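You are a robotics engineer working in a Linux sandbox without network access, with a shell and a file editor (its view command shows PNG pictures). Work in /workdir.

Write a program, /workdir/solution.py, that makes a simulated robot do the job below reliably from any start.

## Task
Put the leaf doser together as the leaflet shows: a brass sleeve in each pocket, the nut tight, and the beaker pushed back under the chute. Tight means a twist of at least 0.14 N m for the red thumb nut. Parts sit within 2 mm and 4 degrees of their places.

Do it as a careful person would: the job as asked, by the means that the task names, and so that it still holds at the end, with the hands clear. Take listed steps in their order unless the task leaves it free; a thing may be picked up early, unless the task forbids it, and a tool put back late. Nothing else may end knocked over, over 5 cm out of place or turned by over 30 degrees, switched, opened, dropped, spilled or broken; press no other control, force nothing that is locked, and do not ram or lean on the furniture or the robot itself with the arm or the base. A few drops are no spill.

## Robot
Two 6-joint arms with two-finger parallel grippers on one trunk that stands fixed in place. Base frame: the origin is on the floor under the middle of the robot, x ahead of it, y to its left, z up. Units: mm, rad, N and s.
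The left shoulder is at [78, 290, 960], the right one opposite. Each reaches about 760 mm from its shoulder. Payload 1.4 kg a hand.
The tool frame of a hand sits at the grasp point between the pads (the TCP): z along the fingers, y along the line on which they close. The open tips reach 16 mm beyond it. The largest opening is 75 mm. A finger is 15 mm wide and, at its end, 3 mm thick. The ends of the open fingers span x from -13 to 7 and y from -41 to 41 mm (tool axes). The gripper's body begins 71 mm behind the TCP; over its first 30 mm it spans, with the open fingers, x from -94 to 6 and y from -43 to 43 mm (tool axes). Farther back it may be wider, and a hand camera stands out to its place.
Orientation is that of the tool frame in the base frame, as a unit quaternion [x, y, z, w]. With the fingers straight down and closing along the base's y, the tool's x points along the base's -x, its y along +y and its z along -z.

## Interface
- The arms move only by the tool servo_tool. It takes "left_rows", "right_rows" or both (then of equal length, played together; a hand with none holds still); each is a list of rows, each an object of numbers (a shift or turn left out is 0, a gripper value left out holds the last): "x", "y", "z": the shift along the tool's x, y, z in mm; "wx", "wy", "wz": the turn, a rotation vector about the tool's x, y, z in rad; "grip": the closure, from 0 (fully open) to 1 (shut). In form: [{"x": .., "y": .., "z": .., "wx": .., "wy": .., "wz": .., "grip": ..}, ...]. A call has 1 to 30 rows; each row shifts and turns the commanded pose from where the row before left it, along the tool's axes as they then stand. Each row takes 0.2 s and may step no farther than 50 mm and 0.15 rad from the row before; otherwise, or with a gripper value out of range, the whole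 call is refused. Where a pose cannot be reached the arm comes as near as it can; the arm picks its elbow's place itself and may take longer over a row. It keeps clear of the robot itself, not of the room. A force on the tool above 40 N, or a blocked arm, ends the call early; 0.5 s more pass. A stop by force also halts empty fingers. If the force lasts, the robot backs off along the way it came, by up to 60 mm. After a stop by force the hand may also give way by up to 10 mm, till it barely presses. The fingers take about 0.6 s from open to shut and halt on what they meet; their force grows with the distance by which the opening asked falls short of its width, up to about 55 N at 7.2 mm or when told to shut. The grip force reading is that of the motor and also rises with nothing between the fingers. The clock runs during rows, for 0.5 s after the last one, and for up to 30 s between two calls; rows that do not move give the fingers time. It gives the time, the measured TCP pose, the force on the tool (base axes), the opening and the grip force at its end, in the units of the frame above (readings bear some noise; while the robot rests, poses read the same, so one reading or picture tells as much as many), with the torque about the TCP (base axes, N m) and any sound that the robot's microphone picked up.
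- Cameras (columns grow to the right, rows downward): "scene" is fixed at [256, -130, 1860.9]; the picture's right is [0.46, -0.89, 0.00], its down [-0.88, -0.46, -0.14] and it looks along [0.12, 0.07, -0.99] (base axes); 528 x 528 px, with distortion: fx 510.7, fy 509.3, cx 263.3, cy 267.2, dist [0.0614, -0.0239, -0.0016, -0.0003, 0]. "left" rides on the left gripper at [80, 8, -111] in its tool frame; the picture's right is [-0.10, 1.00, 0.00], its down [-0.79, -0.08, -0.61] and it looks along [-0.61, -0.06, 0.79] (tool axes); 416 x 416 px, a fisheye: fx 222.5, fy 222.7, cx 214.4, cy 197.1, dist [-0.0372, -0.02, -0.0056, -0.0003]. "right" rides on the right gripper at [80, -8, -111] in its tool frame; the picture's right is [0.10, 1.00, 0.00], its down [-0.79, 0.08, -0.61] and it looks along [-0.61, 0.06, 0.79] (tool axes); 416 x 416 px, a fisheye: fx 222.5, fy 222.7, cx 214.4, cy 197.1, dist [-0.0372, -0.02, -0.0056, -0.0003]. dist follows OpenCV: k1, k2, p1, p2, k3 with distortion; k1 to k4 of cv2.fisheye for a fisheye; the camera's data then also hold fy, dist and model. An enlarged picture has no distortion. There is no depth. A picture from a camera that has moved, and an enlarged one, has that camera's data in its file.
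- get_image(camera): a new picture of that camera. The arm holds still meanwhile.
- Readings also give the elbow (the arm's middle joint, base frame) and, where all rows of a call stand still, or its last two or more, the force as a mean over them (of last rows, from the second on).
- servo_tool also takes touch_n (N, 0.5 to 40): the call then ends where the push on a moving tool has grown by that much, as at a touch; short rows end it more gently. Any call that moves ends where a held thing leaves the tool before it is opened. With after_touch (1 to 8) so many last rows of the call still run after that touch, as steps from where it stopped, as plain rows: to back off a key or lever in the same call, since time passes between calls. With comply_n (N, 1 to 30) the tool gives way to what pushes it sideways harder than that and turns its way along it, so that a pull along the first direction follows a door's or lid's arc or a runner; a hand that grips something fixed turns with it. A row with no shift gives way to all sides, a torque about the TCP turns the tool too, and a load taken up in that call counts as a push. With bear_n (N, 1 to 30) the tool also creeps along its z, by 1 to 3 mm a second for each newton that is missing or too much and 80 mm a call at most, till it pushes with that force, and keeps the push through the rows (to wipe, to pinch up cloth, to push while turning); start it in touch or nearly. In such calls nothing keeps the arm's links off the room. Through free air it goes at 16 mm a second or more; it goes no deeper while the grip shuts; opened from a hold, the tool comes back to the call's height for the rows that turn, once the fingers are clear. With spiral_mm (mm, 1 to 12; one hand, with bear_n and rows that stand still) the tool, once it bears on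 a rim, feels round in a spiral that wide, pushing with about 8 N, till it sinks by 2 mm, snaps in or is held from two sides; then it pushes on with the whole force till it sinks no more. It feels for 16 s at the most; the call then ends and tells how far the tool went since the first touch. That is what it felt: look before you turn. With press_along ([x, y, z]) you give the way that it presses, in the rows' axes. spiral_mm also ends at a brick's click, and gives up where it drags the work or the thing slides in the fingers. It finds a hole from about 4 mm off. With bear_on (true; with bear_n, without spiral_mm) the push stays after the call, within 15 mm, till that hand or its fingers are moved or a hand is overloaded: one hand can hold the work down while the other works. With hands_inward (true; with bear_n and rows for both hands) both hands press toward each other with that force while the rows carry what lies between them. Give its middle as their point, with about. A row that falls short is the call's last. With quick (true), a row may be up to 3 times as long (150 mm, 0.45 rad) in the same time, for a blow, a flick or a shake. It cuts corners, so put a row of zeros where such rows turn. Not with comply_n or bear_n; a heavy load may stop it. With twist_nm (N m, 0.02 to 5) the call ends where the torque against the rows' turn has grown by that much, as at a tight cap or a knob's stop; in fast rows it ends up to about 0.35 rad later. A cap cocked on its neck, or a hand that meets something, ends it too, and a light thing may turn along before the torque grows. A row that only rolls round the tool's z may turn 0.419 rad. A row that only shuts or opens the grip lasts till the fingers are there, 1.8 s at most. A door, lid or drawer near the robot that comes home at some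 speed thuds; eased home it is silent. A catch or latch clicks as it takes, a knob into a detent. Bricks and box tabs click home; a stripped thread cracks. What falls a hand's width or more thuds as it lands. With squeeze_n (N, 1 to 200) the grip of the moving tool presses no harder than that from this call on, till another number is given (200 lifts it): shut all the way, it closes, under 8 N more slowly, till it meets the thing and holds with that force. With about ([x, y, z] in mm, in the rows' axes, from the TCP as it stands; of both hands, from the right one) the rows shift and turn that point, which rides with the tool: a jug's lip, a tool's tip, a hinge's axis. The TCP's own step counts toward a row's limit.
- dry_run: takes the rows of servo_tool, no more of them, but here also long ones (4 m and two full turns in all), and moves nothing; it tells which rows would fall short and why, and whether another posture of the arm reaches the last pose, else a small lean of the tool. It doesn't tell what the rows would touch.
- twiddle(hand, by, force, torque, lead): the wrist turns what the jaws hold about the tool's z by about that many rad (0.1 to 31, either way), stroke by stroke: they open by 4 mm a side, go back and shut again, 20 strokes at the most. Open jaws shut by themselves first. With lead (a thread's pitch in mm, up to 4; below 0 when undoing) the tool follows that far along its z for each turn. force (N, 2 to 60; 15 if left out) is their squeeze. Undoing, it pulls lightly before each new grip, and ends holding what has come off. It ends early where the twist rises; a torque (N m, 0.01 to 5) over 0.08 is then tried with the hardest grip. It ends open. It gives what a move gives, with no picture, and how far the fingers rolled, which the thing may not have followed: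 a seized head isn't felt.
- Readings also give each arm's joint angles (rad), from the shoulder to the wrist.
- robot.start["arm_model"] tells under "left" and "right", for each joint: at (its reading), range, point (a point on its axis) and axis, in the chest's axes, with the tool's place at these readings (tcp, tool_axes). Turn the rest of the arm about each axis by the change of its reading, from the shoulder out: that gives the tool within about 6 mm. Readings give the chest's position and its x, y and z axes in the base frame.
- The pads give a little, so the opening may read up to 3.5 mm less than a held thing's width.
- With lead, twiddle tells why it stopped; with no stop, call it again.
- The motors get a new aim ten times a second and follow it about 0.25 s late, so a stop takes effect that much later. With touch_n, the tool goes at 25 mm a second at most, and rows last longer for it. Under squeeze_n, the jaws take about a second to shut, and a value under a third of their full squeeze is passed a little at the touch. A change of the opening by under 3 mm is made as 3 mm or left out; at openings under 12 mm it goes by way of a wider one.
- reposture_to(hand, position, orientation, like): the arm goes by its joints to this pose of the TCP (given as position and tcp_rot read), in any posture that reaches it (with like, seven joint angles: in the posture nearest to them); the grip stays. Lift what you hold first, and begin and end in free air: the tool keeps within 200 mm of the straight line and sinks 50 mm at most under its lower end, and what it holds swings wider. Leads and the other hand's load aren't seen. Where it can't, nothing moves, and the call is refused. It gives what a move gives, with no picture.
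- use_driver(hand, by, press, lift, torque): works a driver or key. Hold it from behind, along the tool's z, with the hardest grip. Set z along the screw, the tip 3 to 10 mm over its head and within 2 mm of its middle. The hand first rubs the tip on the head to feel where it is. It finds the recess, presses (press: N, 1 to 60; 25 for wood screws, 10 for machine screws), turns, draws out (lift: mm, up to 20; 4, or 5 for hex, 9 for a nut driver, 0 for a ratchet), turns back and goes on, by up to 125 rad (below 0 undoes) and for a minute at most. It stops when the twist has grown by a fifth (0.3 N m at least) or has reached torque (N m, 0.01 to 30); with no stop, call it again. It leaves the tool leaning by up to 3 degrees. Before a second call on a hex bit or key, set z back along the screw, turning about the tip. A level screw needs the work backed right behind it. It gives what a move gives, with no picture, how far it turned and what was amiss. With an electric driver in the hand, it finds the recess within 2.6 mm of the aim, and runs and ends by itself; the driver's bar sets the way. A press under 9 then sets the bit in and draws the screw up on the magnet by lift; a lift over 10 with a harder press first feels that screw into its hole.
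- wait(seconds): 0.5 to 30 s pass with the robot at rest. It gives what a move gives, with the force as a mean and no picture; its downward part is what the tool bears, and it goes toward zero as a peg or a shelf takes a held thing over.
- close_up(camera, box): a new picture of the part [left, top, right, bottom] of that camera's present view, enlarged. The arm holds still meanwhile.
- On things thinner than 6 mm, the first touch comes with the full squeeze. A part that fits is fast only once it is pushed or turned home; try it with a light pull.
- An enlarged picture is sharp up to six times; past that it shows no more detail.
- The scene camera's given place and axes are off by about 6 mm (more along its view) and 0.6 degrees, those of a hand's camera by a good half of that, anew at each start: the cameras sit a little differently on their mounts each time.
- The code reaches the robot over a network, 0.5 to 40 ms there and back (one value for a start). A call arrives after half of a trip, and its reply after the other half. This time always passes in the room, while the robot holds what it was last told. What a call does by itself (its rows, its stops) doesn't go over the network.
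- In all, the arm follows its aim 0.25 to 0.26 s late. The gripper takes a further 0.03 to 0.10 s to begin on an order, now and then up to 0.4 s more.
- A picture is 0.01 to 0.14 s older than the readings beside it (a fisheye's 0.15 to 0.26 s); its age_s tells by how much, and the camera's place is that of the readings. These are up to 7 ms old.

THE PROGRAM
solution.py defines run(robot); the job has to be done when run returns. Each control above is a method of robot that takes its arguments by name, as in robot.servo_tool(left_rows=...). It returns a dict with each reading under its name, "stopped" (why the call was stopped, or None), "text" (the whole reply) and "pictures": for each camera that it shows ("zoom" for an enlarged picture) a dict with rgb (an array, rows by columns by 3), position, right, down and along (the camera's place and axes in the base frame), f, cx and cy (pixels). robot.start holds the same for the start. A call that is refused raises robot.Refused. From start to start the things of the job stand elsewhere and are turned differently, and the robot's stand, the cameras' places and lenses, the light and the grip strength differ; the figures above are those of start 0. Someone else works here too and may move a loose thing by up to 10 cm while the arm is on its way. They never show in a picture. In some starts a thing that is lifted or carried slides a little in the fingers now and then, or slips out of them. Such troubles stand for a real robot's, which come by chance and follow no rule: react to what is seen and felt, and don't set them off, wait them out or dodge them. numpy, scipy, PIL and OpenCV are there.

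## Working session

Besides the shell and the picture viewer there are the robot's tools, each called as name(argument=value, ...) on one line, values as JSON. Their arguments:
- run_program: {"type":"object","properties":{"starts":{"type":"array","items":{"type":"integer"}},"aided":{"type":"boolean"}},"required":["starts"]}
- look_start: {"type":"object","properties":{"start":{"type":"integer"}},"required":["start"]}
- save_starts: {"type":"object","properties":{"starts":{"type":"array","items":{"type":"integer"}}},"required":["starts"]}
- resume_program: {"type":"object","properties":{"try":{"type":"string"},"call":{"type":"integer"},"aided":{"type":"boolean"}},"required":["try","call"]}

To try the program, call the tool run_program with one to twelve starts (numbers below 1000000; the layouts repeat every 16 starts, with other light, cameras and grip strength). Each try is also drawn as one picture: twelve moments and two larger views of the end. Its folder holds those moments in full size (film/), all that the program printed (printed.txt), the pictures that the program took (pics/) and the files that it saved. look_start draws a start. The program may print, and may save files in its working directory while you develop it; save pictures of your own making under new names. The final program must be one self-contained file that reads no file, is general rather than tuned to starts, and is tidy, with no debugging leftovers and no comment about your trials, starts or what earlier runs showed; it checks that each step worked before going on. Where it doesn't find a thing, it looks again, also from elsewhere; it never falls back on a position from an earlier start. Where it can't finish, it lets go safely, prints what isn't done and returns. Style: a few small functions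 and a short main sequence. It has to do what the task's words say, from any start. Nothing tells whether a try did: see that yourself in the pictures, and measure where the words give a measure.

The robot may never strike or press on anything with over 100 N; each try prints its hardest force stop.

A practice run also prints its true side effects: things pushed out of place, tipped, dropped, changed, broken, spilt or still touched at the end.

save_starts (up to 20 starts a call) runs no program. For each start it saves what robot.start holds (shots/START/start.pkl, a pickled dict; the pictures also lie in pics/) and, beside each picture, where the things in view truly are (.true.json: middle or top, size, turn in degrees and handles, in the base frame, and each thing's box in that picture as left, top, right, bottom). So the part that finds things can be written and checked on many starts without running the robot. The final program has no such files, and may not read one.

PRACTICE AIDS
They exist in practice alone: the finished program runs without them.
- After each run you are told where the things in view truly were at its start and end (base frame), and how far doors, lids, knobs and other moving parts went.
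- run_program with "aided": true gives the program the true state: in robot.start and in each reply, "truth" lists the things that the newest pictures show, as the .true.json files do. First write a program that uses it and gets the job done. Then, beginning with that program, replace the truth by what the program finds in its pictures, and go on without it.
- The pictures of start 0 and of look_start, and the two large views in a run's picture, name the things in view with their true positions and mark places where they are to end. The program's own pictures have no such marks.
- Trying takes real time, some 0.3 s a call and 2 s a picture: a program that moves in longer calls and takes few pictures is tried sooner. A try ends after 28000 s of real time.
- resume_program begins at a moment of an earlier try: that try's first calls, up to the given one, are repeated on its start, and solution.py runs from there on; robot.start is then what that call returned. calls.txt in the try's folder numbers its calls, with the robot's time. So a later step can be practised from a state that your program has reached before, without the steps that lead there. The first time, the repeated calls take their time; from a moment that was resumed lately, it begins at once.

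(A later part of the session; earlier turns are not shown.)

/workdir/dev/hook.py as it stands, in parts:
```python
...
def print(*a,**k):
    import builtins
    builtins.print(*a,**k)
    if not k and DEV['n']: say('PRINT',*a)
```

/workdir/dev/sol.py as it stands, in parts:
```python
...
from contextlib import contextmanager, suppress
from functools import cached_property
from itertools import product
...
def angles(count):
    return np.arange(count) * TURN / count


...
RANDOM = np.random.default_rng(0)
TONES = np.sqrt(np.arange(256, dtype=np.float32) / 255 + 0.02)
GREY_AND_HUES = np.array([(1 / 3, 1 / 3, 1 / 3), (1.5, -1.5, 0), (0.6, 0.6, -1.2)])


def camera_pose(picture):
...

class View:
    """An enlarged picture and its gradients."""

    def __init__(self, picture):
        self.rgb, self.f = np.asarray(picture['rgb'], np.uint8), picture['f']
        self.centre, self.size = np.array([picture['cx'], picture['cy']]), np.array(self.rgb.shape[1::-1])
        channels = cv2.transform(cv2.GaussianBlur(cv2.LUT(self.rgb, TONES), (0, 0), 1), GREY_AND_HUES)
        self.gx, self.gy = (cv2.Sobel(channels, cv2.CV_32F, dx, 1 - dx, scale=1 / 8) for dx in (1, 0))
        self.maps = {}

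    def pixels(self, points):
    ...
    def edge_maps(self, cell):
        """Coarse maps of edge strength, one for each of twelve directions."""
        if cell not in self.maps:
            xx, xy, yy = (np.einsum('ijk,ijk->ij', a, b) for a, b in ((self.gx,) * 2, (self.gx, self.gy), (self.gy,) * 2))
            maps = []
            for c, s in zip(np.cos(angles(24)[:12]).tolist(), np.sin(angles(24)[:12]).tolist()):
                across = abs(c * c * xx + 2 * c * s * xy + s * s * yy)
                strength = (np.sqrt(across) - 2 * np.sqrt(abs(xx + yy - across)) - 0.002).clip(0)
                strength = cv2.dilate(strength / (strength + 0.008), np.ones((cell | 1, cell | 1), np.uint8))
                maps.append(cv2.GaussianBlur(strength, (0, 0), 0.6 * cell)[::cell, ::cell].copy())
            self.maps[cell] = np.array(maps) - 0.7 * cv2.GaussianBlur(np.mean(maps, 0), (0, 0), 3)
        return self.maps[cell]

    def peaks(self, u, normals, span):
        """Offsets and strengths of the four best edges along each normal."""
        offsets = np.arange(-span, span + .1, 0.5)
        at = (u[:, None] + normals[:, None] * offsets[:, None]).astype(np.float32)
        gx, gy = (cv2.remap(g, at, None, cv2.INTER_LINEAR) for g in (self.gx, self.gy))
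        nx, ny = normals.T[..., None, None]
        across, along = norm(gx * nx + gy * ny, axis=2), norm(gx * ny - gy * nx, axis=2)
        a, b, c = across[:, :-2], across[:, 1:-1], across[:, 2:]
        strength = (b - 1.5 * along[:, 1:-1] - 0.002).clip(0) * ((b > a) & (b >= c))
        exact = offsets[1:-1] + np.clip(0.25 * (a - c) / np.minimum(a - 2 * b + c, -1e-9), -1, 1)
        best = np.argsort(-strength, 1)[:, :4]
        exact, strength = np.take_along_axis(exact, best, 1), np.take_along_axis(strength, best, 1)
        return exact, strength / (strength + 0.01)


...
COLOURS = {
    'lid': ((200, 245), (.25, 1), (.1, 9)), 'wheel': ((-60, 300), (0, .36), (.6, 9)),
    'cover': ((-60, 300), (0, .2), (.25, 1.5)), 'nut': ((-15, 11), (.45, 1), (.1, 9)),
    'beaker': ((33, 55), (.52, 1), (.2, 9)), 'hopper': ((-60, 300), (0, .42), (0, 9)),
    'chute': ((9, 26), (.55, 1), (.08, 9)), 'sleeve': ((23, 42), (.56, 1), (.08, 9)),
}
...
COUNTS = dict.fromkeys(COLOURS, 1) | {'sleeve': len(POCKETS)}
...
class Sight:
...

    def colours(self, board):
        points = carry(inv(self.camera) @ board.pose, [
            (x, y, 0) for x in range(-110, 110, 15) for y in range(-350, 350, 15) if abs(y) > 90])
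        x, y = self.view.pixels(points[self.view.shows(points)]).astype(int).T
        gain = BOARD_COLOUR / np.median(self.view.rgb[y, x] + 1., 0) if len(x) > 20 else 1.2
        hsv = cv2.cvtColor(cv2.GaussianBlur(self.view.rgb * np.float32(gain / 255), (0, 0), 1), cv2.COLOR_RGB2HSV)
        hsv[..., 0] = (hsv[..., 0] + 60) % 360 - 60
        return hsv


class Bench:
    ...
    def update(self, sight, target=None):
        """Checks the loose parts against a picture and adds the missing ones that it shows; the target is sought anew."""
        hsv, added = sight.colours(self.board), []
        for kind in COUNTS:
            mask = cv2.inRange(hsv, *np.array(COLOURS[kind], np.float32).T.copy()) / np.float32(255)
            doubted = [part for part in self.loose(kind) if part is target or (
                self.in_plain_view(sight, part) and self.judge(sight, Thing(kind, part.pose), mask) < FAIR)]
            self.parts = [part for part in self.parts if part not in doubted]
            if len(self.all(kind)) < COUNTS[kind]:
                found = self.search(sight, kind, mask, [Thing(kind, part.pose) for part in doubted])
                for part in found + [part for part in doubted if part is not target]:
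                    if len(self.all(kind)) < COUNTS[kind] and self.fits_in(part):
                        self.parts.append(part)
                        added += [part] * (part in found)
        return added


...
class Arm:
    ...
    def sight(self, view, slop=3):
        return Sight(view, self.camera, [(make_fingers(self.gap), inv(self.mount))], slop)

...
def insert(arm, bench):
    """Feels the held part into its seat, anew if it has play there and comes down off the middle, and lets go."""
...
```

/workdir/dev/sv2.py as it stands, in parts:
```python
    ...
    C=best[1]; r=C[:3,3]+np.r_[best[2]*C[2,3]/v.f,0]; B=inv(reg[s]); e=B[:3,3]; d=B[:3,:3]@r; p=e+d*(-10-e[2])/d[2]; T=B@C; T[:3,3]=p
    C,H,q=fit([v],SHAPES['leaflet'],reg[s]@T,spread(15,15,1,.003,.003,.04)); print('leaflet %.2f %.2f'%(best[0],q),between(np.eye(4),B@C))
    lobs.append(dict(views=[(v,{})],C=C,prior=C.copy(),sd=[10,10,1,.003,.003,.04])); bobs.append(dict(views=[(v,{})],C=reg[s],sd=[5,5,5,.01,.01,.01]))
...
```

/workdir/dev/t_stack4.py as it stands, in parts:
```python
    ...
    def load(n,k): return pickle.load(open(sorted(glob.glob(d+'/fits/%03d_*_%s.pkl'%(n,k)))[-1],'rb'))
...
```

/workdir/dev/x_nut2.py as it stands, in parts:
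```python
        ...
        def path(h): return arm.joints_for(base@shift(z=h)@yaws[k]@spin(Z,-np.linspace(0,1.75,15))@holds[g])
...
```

```bash
cd /workdir; cat src/h_job.py; cat dev/build.sh; cat dev/hook.py dev/x_job.py
```

```text
# ----------------------------------------------------------------- the job

NUT_SEAT, STROKE = 154.8, 1.22
# What each part goes onto, and where it then sits on that.
SEATS = {
    'chute': ('stand', [shift(-PITCH_CIRCLE, 0, DECK_TOP - 39)]),
    'wheel': ('stand', [shift(z=DECK_TOP)]),
    'sleeve': ('wheel', POCKETS),
    'cover': ('stand', [shift(z=142.4)]),
    'nut': ('stand', [shift(z=NUT_SEAT + 7.3)]),
    'hopper': ('cover', [shift(PITCH_CIRCLE, 0, 12)]),
    'lid': ('hopper', [shift(z=107.9)]),
    'beaker': ('stand', [shift(-97, 0, BASE_TOP)]),
}


def host_of(bench, kind):
    return next(thing for thing in bench.things() if thing.kind == SEATS[kind][0])


def free_seats(bench, kind):
    """The poses on its host at which a part may end, all that look alike included."""
    host = host_of(bench, kind)
    taken = [part.pose[:3, 3] for part in bench.all(kind) if part.mounted]
    return np.concatenate([seat @ symmetries(kind) for seat in SEATS[kind][1]
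                           if all(norm((host.pose @ seat)[:3, 3] - place) > 35 for place in taken)])


def refit(sight, bench, part, change):
    """Fits a part to the picture from a changed pose; gives how well it suits then, and the pose."""
    C, covers = inv(sight.camera) @ part.pose @ change, sight.covered_by(bench.things(), part)
    C = fit([sight.view], part.shape, C, spread(2, 2, 2, .05, .05, .05), covers)[0]
    return agreement(sight.view, part.shape, C, covers), sight.camera @ C


def look_before_taking(arm, bench, part, hold, gap, leeway):
    """Measures the part from close by; tells whether the planned grasp still stands."""
    goal = part.pose @ hold
    arm.travel(arm.joints_for(shift(*way_back(part.kind, goal)) @ goal), bench.things(), gap)
    view = arm.look(part.points, 12)
    if not arm.measure([view], part, bench.doubt(part, 4), bench.things(), FAIR):
        raise Trouble(f'the {part.kind} is not where it was')
    if part.kind == 'nut' and abs(part.pose[Z, Z]) < 0.5:
        same, other = (refit(arm.sight(view), bench, part, change) for change in (np.eye(4), end_for_end('nut')))
        if other[0] > same[0] + 0.03:
            part.pose = other[1]
            return False
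    goal = part.pose @ hold
    return np.isfinite(effort(arm, goal[None], gap, way_back(part.kind, goal), bench.things(part), leeway + 2)[0])


def take(arm, bench, part, hold):
    """Grips the part, lifts it and sees how it lies in the fingers."""
    goal = part.pose @ hold
    back = way_back(part.kind, goal)
    arm.approach(shift(*back / 2) @ goal, back / 2)
    for _ in range(3):
        arm.approach(goal, back)
        if norm(between(arm.tool @ shift(*PAD), goal @ shift(*PAD))[:3]) < 2.2:
            break
    arm.grip(part, shift(y=-carry(inv(arm.tool) @ goal, PAD)[0, Y]) @ inv(arm.tool) @ part.pose, squeeze_n=200)
    arm.lift()
    arm.measure_grasp([arm.look(carry(arm.tool @ arm.grasp, part.shape.points), 12)], bench.things())


def easiest(arm, bench, poses, lift):
    """Of these poses of the held part, the index of the one that the arm reaches best from above."""
    costs = effort(arm, poses @ inv(arm.grasp), arm.gap + 8, lift * UP, bench.things(arm.held), 2)
    if not np.isfinite(costs.min()):
        raise Trouble(f'the {arm.held.kind} cannot be put there as it is held')
    return costs.argmin()


def set_down(arm, bench, places):
    part = arm.held
    poses = np.concatenate([place @ symmetries(part.kind) for place in places])
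    pose = poses[easiest(arm, bench, shift(z=4) @ poses, BACK_OFF)]
    arm.travel(arm.joints_for(shift(z=BACK_OFF) @ pose @ inv(arm.grasp)), bench.things())
    arm.approach(shift(z=10) @ pose @ inv(arm.grasp), (BACK_OFF - 10) * UP)
    arm.approach(shift(z=-4) @ pose @ inv(arm.grasp), BACK_OFF * UP, free=False)
    part.pose = pose
    arm.let_go()
    arm.shift_by(way_back(part.kind, arm.tool))


def look_at_fit(arm, bench, wide=False):
    """Measures the held part and its host; gives how far the part is from its seat."""
    part, host, wide = arm.held, host_of(bench, arm.held.kind), wide or arm.held.kind == 'nut'
    part.pose = arm.tool @ arm.grasp
    views = [arm.look(np.vstack([part.points, carry(host.pose @ part.seat, part.shape.points)]), 12)]
    if wide:
        views.insert(0, arm.look(bench.stand.points[bench.stand.shape.points[:, Z] > 95]))
    arm.measure_grasp(views[::-1], bench.things())
    if wide or host is bench.stand:
        arm.measure(views, bench.stand, FIXED, bench.things())
    if host is not bench.stand:
        arm.measure(views, host, host.doubt(0.3, 0.2, 0.003, 0.05 if host.kind == 'wheel' else 0.005), bench.things())
    part.pose = arm.tool @ arm.grasp
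    return (part.pose - host.pose @ part.seat)[:3, 3]


def come_to(arm, bench, height, aside=(0, 0), free=True):
    """Lowers the held part to a height above its seat."""
    part = arm.held
    goal = shift(*aside, height) @ host_of(bench, part.kind).pose @ part.seat @ inv(arm.grasp)
    arm.approach(goal, min(DEPTHS[part.kind][0] + BACK_OFF - height, BACK_OFF) * UP, free)


def spindle_offset(arm, bench):
    """How far the spindle, told by the nut, is from the middle of the cover, which has play round it."""
    nut = Thing('nut', bench.pose @ shift(z=NUT_SEAT))
    middle = nut.middle
    arm.measure([arm.look(nut.points)], nut, nut.doubt(1.5, 1, .003, .01), bench.things())
    off, ray = nut.middle - middle, nut.middle - arm.camera[:3, 3]
    return bench.pose[:3, :3].T @ (off - ray * off[Z] / ray[Z]).clip(-1.2, 1.2)


def carry_over(arm, bench):
    """Carries the held part over the free seat that the arm reaches best, and anew if it has turned in the fingers."""
    part, host = arm.held, host_of(bench, arm.held.kind)
    seats, (clear, _, release) = free_seats(bench, part.kind), DEPTHS[part.kind]
    for _ in range(3):
        grasp = arm.grasp
        seat = seats[easiest(arm, bench, shift(z=release + 4) @ host.pose @ seats, clear - release - 8 + HEADROOM)]
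        arm.travel(arm.line(shift(z=clear) @ host.pose @ seat @ inv(grasp), BACK_OFF * UP)[-1], bench.things())
        part.seat = seat
        come_to(arm, bench, clear + 14)
        look_at_fit(arm, bench, wide=True)
        if norm(between(grasp, arm.grasp)[3:]) < 0.12:
            break
    if host.kind == 'cover':
        part.seat = shift(*spindle_offset(arm, bench)) @ seat


def insert(arm, bench):
    """Feels the held part into its seat, anew if it has play there and comes down off the middle, and lets go."""
    part, (_, entry, release), aside = arm.held, DEPTHS[arm.held.kind], np.zeros(2)
    for attempt in range(12):
        come_to(arm, bench, entry + 7)
        if not attempt:
            look_at_fit(arm, bench)
        come_to(arm, bench, max(entry - 9, release - 3), aside, free=False)
        offset = look_at_fit(arm, bench)
        if max(entry - 4, release + 2) < offset[Z] < entry + 11:
            aside = 0.7 * np.sqrt(attempt) * spin(Z, 2.4 * attempt)[:2, X]
        elif part.kind in ('hopper', 'lid') and offset[Z] < entry and norm(offset[:2]) > 0.55 + 0.15 * attempt:
            aside = aside - 0.5 * offset[:2]
        else:
            break
    if offset[Z] > max(entry - 4, release + 2):
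        raise Trouble(f'the {part.kind} does not go in')
    if offset[Z] > release + 2:
        arm.shift_by((release - 4 - offset[Z]) * UP)
    arm.let_go()
    arm.shift_by(way_back(part.kind, arm.tool))


def is_seated(arm, bench, part, across, up):
    """Whether a part that has been let go is where it should be; if not, it is placed where it was last seen."""
    host, seat, postures = host_of(bench, part.kind), Thing(part.kind, part.pose), [arm.q]
    others, pose = bench.things(part), None
    for count in range(4):
        if count:
            postures.append(viewpoint(arm, bench.things(), seat.middle, 220, postures))
            with suppress(Trouble):
                arm.travel(postures[-1], bench.things(), FULL_GAP)
        views, seen = [arm.look(seat.points, 35)], Thing(part.kind, seat.pose)
        arm.measure(views, Thing(host.kind, host.pose), FIXED, bench.things(host))
        if arm.measure(views, seen, seen.doubt(2, 5, .03, .03), others):
            pose, off = seen.pose, seen.middle - seat.middle
            if norm(off[:2]) < across and off[Z] < up and tilt(inv(seat.pose) @ pose) < 0.06:
                return True
    part.pose, part.seen = seat.pose if pose is None else pose, pose is not None
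    print(f'the {part.kind} is not in its place')
    return False


def twist(arm, axis, angle, squeeze):
    """Grips a round part, turns it by the angle or till the fingers slip, and lets go; gives the torque at the end."""
    try:
        arm.set_gap(0, squeeze_n=squeeze)
        arm.glide(arm.joints_for(axis @ spin(Z, np.linspace(0, angle, 16)[1:]) @ inv(axis) @ arm.tool))
        return arm.reply[arm.name + '_torque'][Z]
    finally:
        arm.set_gap(46)


def wheel_error(arm, bench, wheel):
    """Looks down on the wheel; gives how far its nearest pocket is turned from the place under the hopper."""
    arm.travel(viewpoint(arm, bench.things(), wheel.middle, 240), bench.things(), FULL_GAP)
    view = arm.look(wheel.points, 40)
    arm.measure([view], bench.stand, FIXED, bench.things())
    score, pose = max((refit(arm.sight(view), bench, wheel, turn) for turn in spin(Z, angles(45)[:9] - 4 * TURN / 45)),
                      key=lambda pair: pair[0])
    if score < 0.3:
        raise Trouble('the wheel is not to be made out')
    yaw = np.arctan2(*(inv(bench.pose) @ pose)[[Y, X], X])
    wheel.pose = bench.pose @ shift(z=DECK_TOP) @ spin(Z, yaw)
    for sleeve in bench.all('sleeve'):
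        sleeve.pose = wheel.pose @ sleeve.seat if sleeve.mounted else sleeve.pose
    return (yaw + TURN / 10) % (TURN / 5) - TURN / 10


def align_wheel(arms, bench):
    """Turns the wheel by its hub until a pocket lies where the hopper will stand."""
    (wheel,), (holds, _, awkward) = bench.all('wheel'), grasps('wheel')
    for _ in range(4):
        costs, which = at_rest(arms, wheel, wheel.pose, bench.things(wheel))
        a, g = np.unravel_index((costs + awkward).argmin(), costs.shape)
        arm, error = arms[a], wheel_error(arms[a], bench, wheel)
        if abs(error) < 0.03:
            return
        goal = wheel.pose @ symmetries('wheel')[which[a, g]] @ holds[g]
        arm.travel(arm.line(goal, BACK_OFF * UP)[-1], bench.things(), 46)
        arm.measure([arm.look(wheel.points)], Thing('wheel', wheel.pose), FIXED, bench.things(wheel))
        arm.approach(goal, BACK_OFF * UP)
        twist(arm, bench.pose, -error, 20)
        arm.shift_by(BACK_OFF * UP)
    raise Trouble('the wheel does not stay as it is turned')


def nut_height(arm, bench, nut):
    """Measures how far the nut still is above its seat."""
    (cover,) = bench.all('cover')
    views = [arm.look(np.vstack([cover.points, nut.points]), 5)]
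    arm.measure(views, Thing('cover', cover.pose), FIXED, bench.things(cover))
    if not arm.measure(views, nut, nut.doubt(.3, 2, .01, .01), bench.things(), 0.25):
        arm.shift_by(BACK_OFF * UP)
        nut.mounted = is_seated(arm, bench, nut, 7, 10)
        raise Trouble('the nut has been lost from sight')
    height = nut.pose[Z, 3] - BOARD_TOP - NUT_SEAT
    nut.pose = bench.pose @ shift(z=NUT_SEAT + height)
    return height


def tighten(arms, bench):
    """Turns the nut down and then, with a firmer grip each time, until it has twice resisted more than it must."""
    (nut,), holds, yaws = bench.all('nut'), grasps('nut')[0], -angles(36)
    tools = (bench.pose @ shift(z=NUT_SEAT - 3.5) @ spin(Z, yaws) @ holds[:, None]).reshape(-1, 4, 4)
    costs = np.array([effort(arm, tools, 46, 14 * UP, bench.things(nut)) for arm in arms]).reshape(2, -1, 36)
    a, g, k = np.unravel_index(sum(np.roll(costs, -i, 2) for i in range(8)).argmin(), costs.shape)
    arm, free, seated = arms[a], [0.05], []

    def unwinding():
        return shift(z=-3.5) @ nut.pose @ spin(Z, yaws[k] - np.linspace(STROKE, 0, 10)) @ holds[g]
    nut.pose = bench.pose @ shift(z=nut.pose[Z, 3] - BOARD_TOP)
    arm.travel(arm.line(unwinding()[-1], 30 * UP)[-1], bench.things(), 46)
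    height = nut_height(arm, bench, nut)
    arm.approach(unwinding()[-1], 30 * UP, free=False)
    for count in range(60):
        with suppress(Trouble):
            (seated if height < 1 else free).append(twist(arm, bench.pose, -STROKE, 30 + 10 * max(0, len(seated) - 4)))
        path = arm.joints_for(unwinding())
        arm.glide(path[norm(path - arm.q, axis=1).argmin():], gap=46)
        if count % 4 == 0 or height < 2.3:
            height = nut_height(arm, bench, nut)
        if np.sum(seated - np.median(free) > (0.2 if len(seated) < 12 else 0.14)) >= 2 and height < 1:
            return arm.shift_by(BACK_OFF * UP)
    raise Trouble('the nut does not get tight')


def push_beaker(arms, bench):
    """Pushes the beaker along the base with the fingertips until it stands in its stop."""
    (beaker,), home = bench.all('beaker'), bench.pose @ shift(0.6 - PITCH_CIRCLE, 0, BASE_TOP)
    pushes = home @ spin(Z, np.linspace(-.3, .3, 7)) @ shift(-18, 0, 20)
    pushes = (pushes[:, None] @ spin(Y, -np.radians(range(50, 76, 5))) @ DOWN @ shift(5, 0, -14.3)).reshape(-1, 4, 4)

    def back():
        return (beaker.pose - home)[:3, 3] * (1, 1, 0) - 11 * home[:3, X]
    for _ in range(3):
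        costs = np.array([effort(arm, pushes, 24, back(), bench.things(beaker)) for arm in arms])
        a, k = np.unravel_index((costs + 10 * (pushes[:, :3, Y] @ back() / norm(back())) ** 2).argmin(), costs.shape)
        arm, end = arms[a], pushes[k]
        arm.travel(arm.joints_for(shift(*back() + 20 * UP) @ end), bench.things(), 24)
        views = [arm.look(beaker.points, 50)]
        arm.measure(views, bench.stand, FIXED, bench.things())
        if not arm.measure(views, beaker, beaker.doubt(2, 0.3, .003, .01), bench.things()):
            break
        way = -back() / norm(back())
        arm.approach(shift(*back()) @ end, 20 * UP)
        arm.shift_by((end - arm.tool)[:3, 3] + 8 * way + 4 * UP)
        arm.shift_by(20 * UP - 50 * way)
        beaker.pose = home
        if is_seated(arm, bench, beaker, 1.8, 3):
            return
        if not beaker.seen or norm(between(home, beaker.pose)[1:3]) > 7:
            break
    beaker.mounted = False
    raise Trouble('the beaker does not reach its stop')
#!/bin/bash
# usage: build.sh [extra dev file]  -> solution.py ; always also dev/sol.py
cd /workdir
python3 - "$@" <<'P'
import glob,sys
src='\n\n\n'.join(open(f).read().strip('\n') for f in sorted(glob.glob('src/[a-z]_*.py')))+'\n'
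open('dev/sol.py','w').write(src)
if len(sys.argv)>1:
    open('solution.py','w').write(src+''.join('\n\n'+open(f).read() for f in sys.argv[1:] if f!='final'))
P
import sys, pickle, os, time; sys.path.insert(0,'/workdir/dev')
np.set_printoptions(precision=1,suppress=True,linewidth=200)
cv2.setNumThreads(1)
class Spy:
    def __init__(s,robot): s.r=robot; s.start=robot.start; s.Refused=robot.Refused; s.n=0; s.log=[]
    def __getattr__(s,name):
        if name.startswith('__'): raise AttributeError(name)
        def f(**kw):
            r=getattr(s.r,name)(**kw); s.n+=1; DEV['n']=s.n
            s.log.append((s.n,name,kw,{k:v for k,v in r.items() if k not in('pictures','arm_model')}|{'cam':camera_pose(p) for p in r.get('pictures',{}).values()}))
            if r.get('stopped'): say('STOP',r['stopped'])
            return r
        return f
DEV=dict(n=0,k=0,out=[],t=time.process_time())
def say(*a):
    with open('log.txt','a') as f: print('%3d'%DEV['n'],*a,file=f)
def six(e): return np.r_[e[:3],np.degrees(e[3:])]
_fit,_agree=fit,agreement
def fit(views,shape,prior,doubt,covers=()):
    r=_fit(views,shape,prior,doubt,covers); DEV['fit']=(views,shape,prior,doubt,covers,r); return r
def shot(tag):
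    views,shape,prior,doubt,covers,(C,H,q)=DEV['fit']; a=_agree(views[0],shape,C,covers); DEV['k']+=1
    say('  fit',tag,'%.2f'%a,six(between(prior,C)),'sd',six(np.sqrt(np.diag(doubt))),'->',six(np.sqrt(np.diag(inv(H+inv(doubt))))))
    os.makedirs('fits',exist_ok=True); name='fits/%03d_%03d_%s'%(DEV['n'],DEV['k'],tag.replace(' ','_'))
    v=views[-1]; im=np.clip(v.rgb,0,255).astype(np.uint8).copy()
    for x,y in outline(v,shape,C,covers,200)[1]: cv2.circle(im,(int(x*16),int(y*16)),12,(0,255,0),-1,cv2.LINE_AA,4)
    cv2.putText(im,'%d %s %.2f'%(DEV['n'],tag,a),(4,18),0,.6,(255,255,0),2,cv2.LINE_AA); cv2.imwrite(name+'.jpg',im[...,::-1])
    names={id(s):k for k,s in SHAPES.items()}
    pickle.dump(dict(views=[dict(jpg=cv2.imencode('.png',np.clip(v.rgb,0,255).astype(np.uint8))[1],f=v.f,cx=v.centre[0],cy=v.centre[1]) for v in views],kind=names.get(id(shape),'fingers'),prior=prior,doubt=doubt,C=C,H=H,covers=[(names.get(id(s),'fingers'),T) for s,T in covers],**DEV.get('arm',{})),open(name+'.pkl','wb'))
def _wrap(name,tag):
    f=getattr(Arm,name)
    def g(self,*a,**k):
        DEV['arm']=dict(side=self.side,q=self.q,gap=self.gap,mount=self.mount,aim=self.aim,held=self.held and self.held.kind)
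        t=tag(self,*a)
        try: return f(self,*a,**k)
        finally: shot(self.name[0]+' '+t)
    setattr(Arm,name,g)
_wrap('measure',lambda s,v,t,*a:t.kind[:6]); _wrap('measure_grasp',lambda s,*a:'held '+s.held.kind); _wrap('find_fingers',lambda s:'fingers')
def freeze(obj,path):
    class P(pickle.Pickler):
        def persistent_id(s,o):
            if isinstance(o,Spy): return 'ROBOT'
            if isinstance(o,Shape): return next((k for k,v in SHAPES.items() if v is o),None)
            if isinstance(o,type) and o.__name__ in globals() and globals()[o.__name__] is o: return 'class '+o.__name__
            if isinstance(o,View): return 'view'
    P(open(path,'wb')).dump(obj)
def thaw(path,robot=None):
    class U(pickle.Unpickler):
        def persistent_load(s,k): return robot if k=='ROBOT' else None if k=='view' else globals()[k[6:]] if k.startswith('class ') else SHAPES[k]
    return U(open(path,'rb')).load()

_app=Arm.approach
def _approach(self,goal,back,free=True):
    _app(self,goal,back,free); say('  app',(self.tool-goal)[:3,3],'q',(self.q-self.joints_for(goal))*1000,'F',self.reply[self.name+'_contact_force'])
Arm.approach=_approach

def describe(p): return '%s %s tilt %.0f az %.0f'%(p.kind,p.middle.round(),np.degrees(tilt(p.pose)),np.degrees(np.arctan2(p.pose[1,2],p.pose[0,2])))
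_update=Bench.update
def _upd(self,sight,target=None):
    t=time.process_time(); before=[(p.kind,p.pose,p.mounted,p is target) for p in self.parts]; r=_update(self,sight,target); DEV['k']+=1
    say('update %.0fs'%(time.process_time()-t),target and describe(target),'->','; '.join(describe(p)+' %.2f'%p.score for p in r),'missing',[k for k in COUNTS if len(self.all(k))<COUNTS[k]])
    os.makedirs('fits',exist_ok=True); name='fits/%03d_%03d_update'%(DEV['n'],DEV['k']); v=sight.view; im=np.clip(v.rgb,0,255).astype(np.uint8).copy()
    pickle.dump(dict(png=cv2.imencode('.png',im)[1],f=v.f,cx=v.centre[0],cy=v.centre[1],camera=sight.camera,covers=[T for s,T in sight.covers],before=before,bench=self.pose,leaflet=self.fixtures[-1].pose),open(name+'.pkl','wb'))
    for p in self.parts:
        for x,y in outline(v,p.shape,inv(sight.camera)@p.pose,(),120)[1]: cv2.circle(im,(int(x*16),int(y*16)),12,(0,255,0) if p in r else (0,255,255),-1,cv2.LINE_AA,4)
    cv2.putText(im,'%d'%DEV['n'],(4,18),0,.6,(255,255,0),2,cv2.LINE_AA); cv2.imwrite(name+'.jpg',im[...,::-1]); return r
Bench.update=_upd
_plan=plan
def plan(arms,bench,part,seats,m):
    t=time.process_time(); part,arm,hold,gap,stage=r=_plan(arms,bench,part,seats,m)
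    say('plan',part.kind,arm.name,'pitch %.0f'%np.degrees(np.arccos(-hold[2,2])),'gap',gap,'stage',len(stage),stage and describe(Thing(part.kind,stage[0])),'%.0fs'%(time.process_time()-t)); return r
_take=take
def take(arm,bench,part,hold):
    _take(arm,bench,part,hold); say('taken',arm.gap,six(between(hold,inv(arm.grasp))))
_judge=Bench.judge
def _jd(self,sight,part,mask):
    part.score=_judge(self,sight,part,mask); return part.score
Bench.judge=_jd
def _log(name,fmt):
    f=globals()[name]
    def g(*a,**k):
        r=f(*a,**k); say(*fmt(r,*a,**k)); return r
    globals()[name]=g
_log('look_at_fit',lambda r,arm,bench,wide=False:('HIGH' if wide else 'LOOK',r))
_log('is_seated',lambda r,arm,bench,part,*a:('END',part.kind,r))
_log('nut_height',lambda r,*a:('NUT %.2f'%r,))
_log('twist',lambda r,arm,axis,an,sq:('twist','%.2f'%an,sq,r))
_log('wheel_error',lambda r,*a:('WHEEL %.1f'%np.degrees(r),))
_log('refit',lambda r,s,b,p,c:('  fit refit %.2f %.1f'%(r[0],np.degrees(np.arctan2(r[1][1,0],r[1][0,0]))),))
_log('look_before_taking',lambda r,a,b,p,*k:('  fit near' if r else 'REPLAN',describe(p)))
_log('spindle_offset',lambda r,*a:('SPINDLE',r))
_log('set_down',lambda r,*a:('SET',))
def print(*a,**k):
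    import builtins
    builtins.print(*a,**k)
    if not k and DEV['n']: say('PRINT',*a)
def run(robot):
    robot=Spy(robot); cfg=eval(open('/workdir/dev/cfg.txt').read())
    try:
        if robot.start.get('time_s',1)>0:
            DEV['n']=robot.n=cfg['call']; folder='/workdir/runs/'+cfg['run']
            robot.start=pickle.load(open(folder+'/start.pkl','rb')); cell,done=thaw(folder+'/state%d.pkl'%cfg['call'],robot)
            for arm in cell.arms: arm.hand=make_hand(arm.side)
        else: cell,done=Cell(robot),0
        pickle.dump(robot.start,open('start.pkl','wb'))
        for name,action in steps(cell)[done:cfg['until']]:
            freeze((cell,done),'state%d.pkl'%robot.n); say('=====',name,done,'%.0f'%time.process_time()); done+=1
            persist(cell,action)
        freeze((cell,done),'state%d.pkl'%robot.n)
        for arm in cell.arms: free_hand(cell,arm); arm.park(cell.bench.things())
        print('DONE')
    finally:
        pickle.dump(robot.log,open('log.pkl','wb'))
```

```bash
cd /workdir; export OMP_NUM_THREADS=1; python3 - <<'E'
import sys; sys.path.insert(0,'dev'); from ed import sub
sub('c','''TONES = np.sqrt(np.arange(256, dtype=np.float32) / 255 + 0.02)
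GREY_AND_HUES = np.array([(1 / 3, 1 / 3, 1 / 3), (1.5, -1.5, 0), (0.6, 0.6, -1.2)])
''','''TONES = np.sqrt(np.arange(256, dtype=np.float32) / 255 + 0.02)
GREY_AND_HUES = np.array([(1 / 3, 1 / 3, 1 / 3), (1.5, -1.5, 0), (0.6, 0.6, -1.2)])
GRADIENT_UNIT = np.float32(1 / 30000)
''')
sub('c','''class View:
    """An enlarged picture and its gradients."""
''','''def by_bands(work, *images, cell=1):
    """Works through pictures a band of rows at a time, to spare memory; the work gives a row for each cell."""
    rows, margin = 2 ** 18 // (cell * images[0].shape[1]) + 1, 6

    def band(top):
        parts = (image[max(top - margin, 0) * cell:(top + rows + margin) * cell] for image in images)
        return work(*parts)[min(top, margin):][:rows]
    return np.concatenate([band(top) for top in range(0, len(images[0][::cell]), rows)])


def gradient(rgb, dx, dy):
    channels = cv2.transform(cv2.GaussianBlur(cv2.LUT(rgb, TONES), (0, 0), 1), GREY_AND_HUES)
    return np.rint(cv2.Sobel(channels, cv2.CV_32F, dx, dy, scale=1 / 8) / GRADIENT_UNIT).astype(np.int16)


def edge_strengths(gx, gy, cell):
    """Coarse maps of edge strength for twelve directions, indexed by row, direction and column."""
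    gx, gy, maps = gx * GRADIENT_UNIT, gy * GRADIENT_UNIT, []
    xx, xy, yy = (np.einsum('ijk,ijk->ij', a, b) for a, b in ((gx, gx), (gx, gy), (gy, gy)))
    for c, s in zip(np.cos(angles(24)[:12]).tolist(), np.sin(angles(24)[:12]).tolist()):
        across = abs(c * c * xx + 2 * c * s * xy + s * s * yy)
        strength = (np.sqrt(across) - 2 * np.sqrt(abs(xx + yy - across)) - 0.002).clip(0)
        strength = cv2.dilate(strength / (strength + 0.008), np.ones((cell | 1, cell | 1), np.uint8))
        maps.append(cv2.GaussianBlur(strength, (0, 0), 0.6 * cell)[::cell, ::cell].copy())
    return np.stack(maps, 1)


class View:
    """An enlarged picture and its gradients."""
''')
sub('c','''        channels = cv2.transform(cv2.GaussianBlur(cv2.LUT(self.rgb, TONES), (0, 0), 1), GREY_AND_HUES)
        self.gx, self.gy = (cv2.Sobel(channels, cv2.CV_32F, dx, 1 - dx, scale=1 / 8) for dx in (1, 0))
''','''        self.gx, self.gy = (by_bands(partial(gradient, dx=dx, dy=1 - dx), self.rgb) for dx in (1, 0))
''')
sub('c','''        """Coarse maps of edge strength, one for each of twelve directions."""
        if cell not in self.maps:
            xx, xy, yy = (np.einsum('ijk,ijk->ij', a, b) for a, b in ((self.gx,) * 2, (self.gx, self.gy), (self.gy,) * 2))
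            maps = []
            for c, s in zip(np.cos(angles(24)[:12]).tolist(), np.sin(angles(24)[:12]).tolist()):
                across = abs(c * c * xx + 2 * c * s * xy + s * s * yy)
                strength = (np.sqrt(across) - 2 * np.sqrt(abs(xx + yy - across)) - 0.002).clip(0)
                strength = cv2.dilate(strength / (strength + 0.008), np.ones((cell | 1, cell | 1), np.uint8))
                maps.append(cv2.GaussianBlur(strength, (0, 0), 0.6 * cell)[::cell, ::cell].copy())
            self.maps[cell] = np.array(maps) - 0.7 * cv2.GaussianBlur(np.mean(maps, 0), (0, 0), 3)
        return self.maps[cell]
''','''        """For each direction, a coarse map of how far the edges stand out from the clutter round them."""
        if cell not in self.maps:
            self.maps[cell] = by_bands(partial(edge_strengths, cell=cell), self.gx, self.gy, cell=cell).swapaxes(0, 1)
            self.maps[cell] -= 0.7 * cv2.GaussianBlur(self.maps[cell].mean(0), (0, 0), 3)
        return self.maps[cell]
''')
sub('c','cv2.remap(g, at, None, cv2.INTER_LINEAR) for g','cv2.remap(g, at, None, cv2.INTER_LINEAR) * GRADIENT_UNIT for g')
sub('a','from functools import cached_property','from functools import cached_property, partial')
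sub('d','''    def colours(self, board):
        points''','''    def mask(self, kind, board):
        """Where the picture has the colour of this kind of part."""
        points''')
sub('d','''        hsv = cv2.cvtColor(cv2.GaussianBlur(self.view.rgb * np.float32(gain / 255), (0, 0), 1), cv2.COLOR_RGB2HSV)
        hsv[..., 0] = (hsv[..., 0] + 60) % 360 - 60
        return hsv
''','''
        def coloured(rgb):
            hsv = cv2.cvtColor(cv2.GaussianBlur(rgb * np.float32(gain / 255), (0, 0), 1), cv2.COLOR_RGB2HSV)
            hsv[..., 0] = (hsv[..., 0] + 60) % 360 - 60
            return cv2.inRange(hsv, *np.array(COLOURS[kind], np.float32).T.copy()) // 255
        return by_bands(coloured, self.view.rgb)
''')
sub('d','''        hsv, added = sight.colours(self.board), []
        for kind in COUNTS:
            mask = cv2.inRange(hsv, *np.array(COLOURS[kind], np.float32).T.copy()) / np.float32(255)
''','''        added = []
        for kind in COUNTS:
            mask = sight.mask(kind, self.board)
''')
E
dev/build.sh; python3 dev/t_182.py 043_start182 dev/sol.py; python3 dev/t_182.py 043_start178 dev/sol.py
cat > dev/t_same.py <<'E'
import glob,json,numpy as np,time
from PIL import Image
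A={};B={}
exec(open('dev/final_043.py').read(),A); exec(open('dev/sol.py').read(),B)
import cv2
def pic(f):
    d=json.load(open(f)); d['rgb']=np.array(Image.open(f.replace('.json','.png')).convert('RGB')); return d
Z=[pic(f) for f in sorted(glob.glob('runs/043_start182/pics/0*_zoom.json'))]
# worst case for overflow
w=np.zeros((64,64,3),np.uint8); w[:,:32,0]=255; w[:,32:,1]=255
for p in Z[:3]+[A['mosaic'](Z[3],Z[4:]),dict(rgb=w,f=1,cx=0,cy=0)]:
    t=time.time(); a=A['View'](p); [a.edge_maps(c) for c in (2,3,5,7)]; t1=time.time(); b=B['View'](p);  [b.edge_maps(c) for c in (2,3,5,7)]; t2=time.time()
    print(p['rgb'].shape,'%.2f %.2f'%(t1-t,t2-t1),abs(a.gx).max(),abs(a.gx-b.gx/30000).max(),abs(a.gy-b.gy/30000).max(),[(abs(a.edge_maps(c)-b.edge_maps(c)).max().round(4),b.edge_maps(c).dtype) for c in (2,3,5,7)])
E
python3 dev/t_same.py
```

```text
0.0s rss 92 hwm 93 vm 468 vmpeak 498 imported
1.9s rss 191 hwm 217 vm 563 vmpeak 589 mosaic [1959 2309] 16 16
4.5s rss 219 hwm 219 vm 590 vmpeak 590 bench [519.65916957  17.87444789 740.        ] [5, 7]
31.9s rss 243 hwm 268 vm 612 vmpeak 638 updated [('lid', [429.0, -335.0, 759.0]), ('wheel', [629.0, 177.0, 762.0]), ('cover', [548.0, -154.0, 754.0]), ('nut', [356.0, -97.0, 745.0]), ('beaker', [384.0, -177.0, 758.0]), ('hopper', [572.0, -309.0, 798.0]), ('chute', [444.0, 154.0, 760.0]), ('sleeve', [486.0, 273.0, 755.0]), ('sleeve', [519.0, 182.0, 755.0]), ('sleeve', [442.0, 439.0, 745.0]), ('sleeve', [608.0, 324.0, 755.0]), ('sleeve', [554.0, 412.0, 745.0])] [5, 7, 3]
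0.0s rss 92 hwm 94 vm 468 vmpeak 498 imported
2.4s rss 179 hwm 202 vm 550 vmpeak 573 mosaic [1854 2031] 16 16
5.2s rss 206 hwm 206 vm 576 vmpeak 576 bench [464.66510679  95.59188122 740.        ] [5, 7]
42.8s rss 222 hwm 245 vm 591 vmpeak 616 updated [('lid', [336.0, -256.0, 750.0]), ('wheel', [496.0, 268.0, 761.0]), ('cover', [538.0, -103.0, 755.0]), ('nut', [407.0, -115.0, 756.0]), ('beaker', [332.0, -87.0, 758.0]), ('hopper', [532.0, -318.0, 761.0]), ('chute', [387.0, 230.0, 760.0]), ('sleeve', [374.0, 315.0, 755.0]), ('sleeve', [392.0, 402.0, 755.0]), ('sleeve', [430.0, 490.0, 744.0]), ('sleeve', [506.0, 481.0, 745.0]), ('sleeve', [600.0, 404.0, 745.0])] [5, 7, 3]
(416, 416, 3) 0.16 0.16 0.11932915 1.666753292083739e-05 1.666662804782396e-05 [(np.float32(0.0053), dtype('float32')), (np.float32(0.0031), dtype('float32')), (np.float32(0.0035), dtype('float32')), (np.float32(0.0032), dtype('float32'))]
(416, 416, 3) 0.15 0.16 0.14284007 1.6667071978251208e-05 1.6667302449542565e-05 [(np.float32(0.0049), dtype('float32')), (np.float32(0.0028), dtype('float32')), (np.float32(0.0033), dtype('float32')), (np.float32(0.0033), dtype('float32'))]
(528, 528, 3) 0.26 0.31 0.18828595 1.666700839996274e-05 1.6671387354533218e-05 [(np.float32(0.0048), dtype('float32')), (np.float32(0.0031), dtype('float32')), (np.float32(0.0027), dtype('float32')), (np.float32(0.0026), dtype('float32'))]
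(2309, 1959, 3) 5.75 4.47 0.23036629 1.6673175493864267e-05 1.667078336078931e-05 [(np.float32(0.0056), dtype('float32')), (np.float32(0.0038), dtype('float32')), (np.float32(0.0036), dtype('float32')), (np.float32(0.0032), dtype('float32'))]
(64, 64, 3) 0.01 0.01 0.83498 1.4733378092448256e-05 0.0 [(np.float32(0.0003), dtype('float32')), (np.float32(0.0002), dtype('float32')), (np.float32(1e-04), dtype('float32')), (np.float32(1e-04), dtype('float32'))]
```

```bash
cd /workdir; nohup timeout 9000 dev/memlog.sh > dev/mem_044.txt 2>&1 &
sleep 2; cat /workdir/dev/mem_044.txt
```

```text
04:31:07 used 399 avail 3587 oom_kill 2 27 14 4 
```

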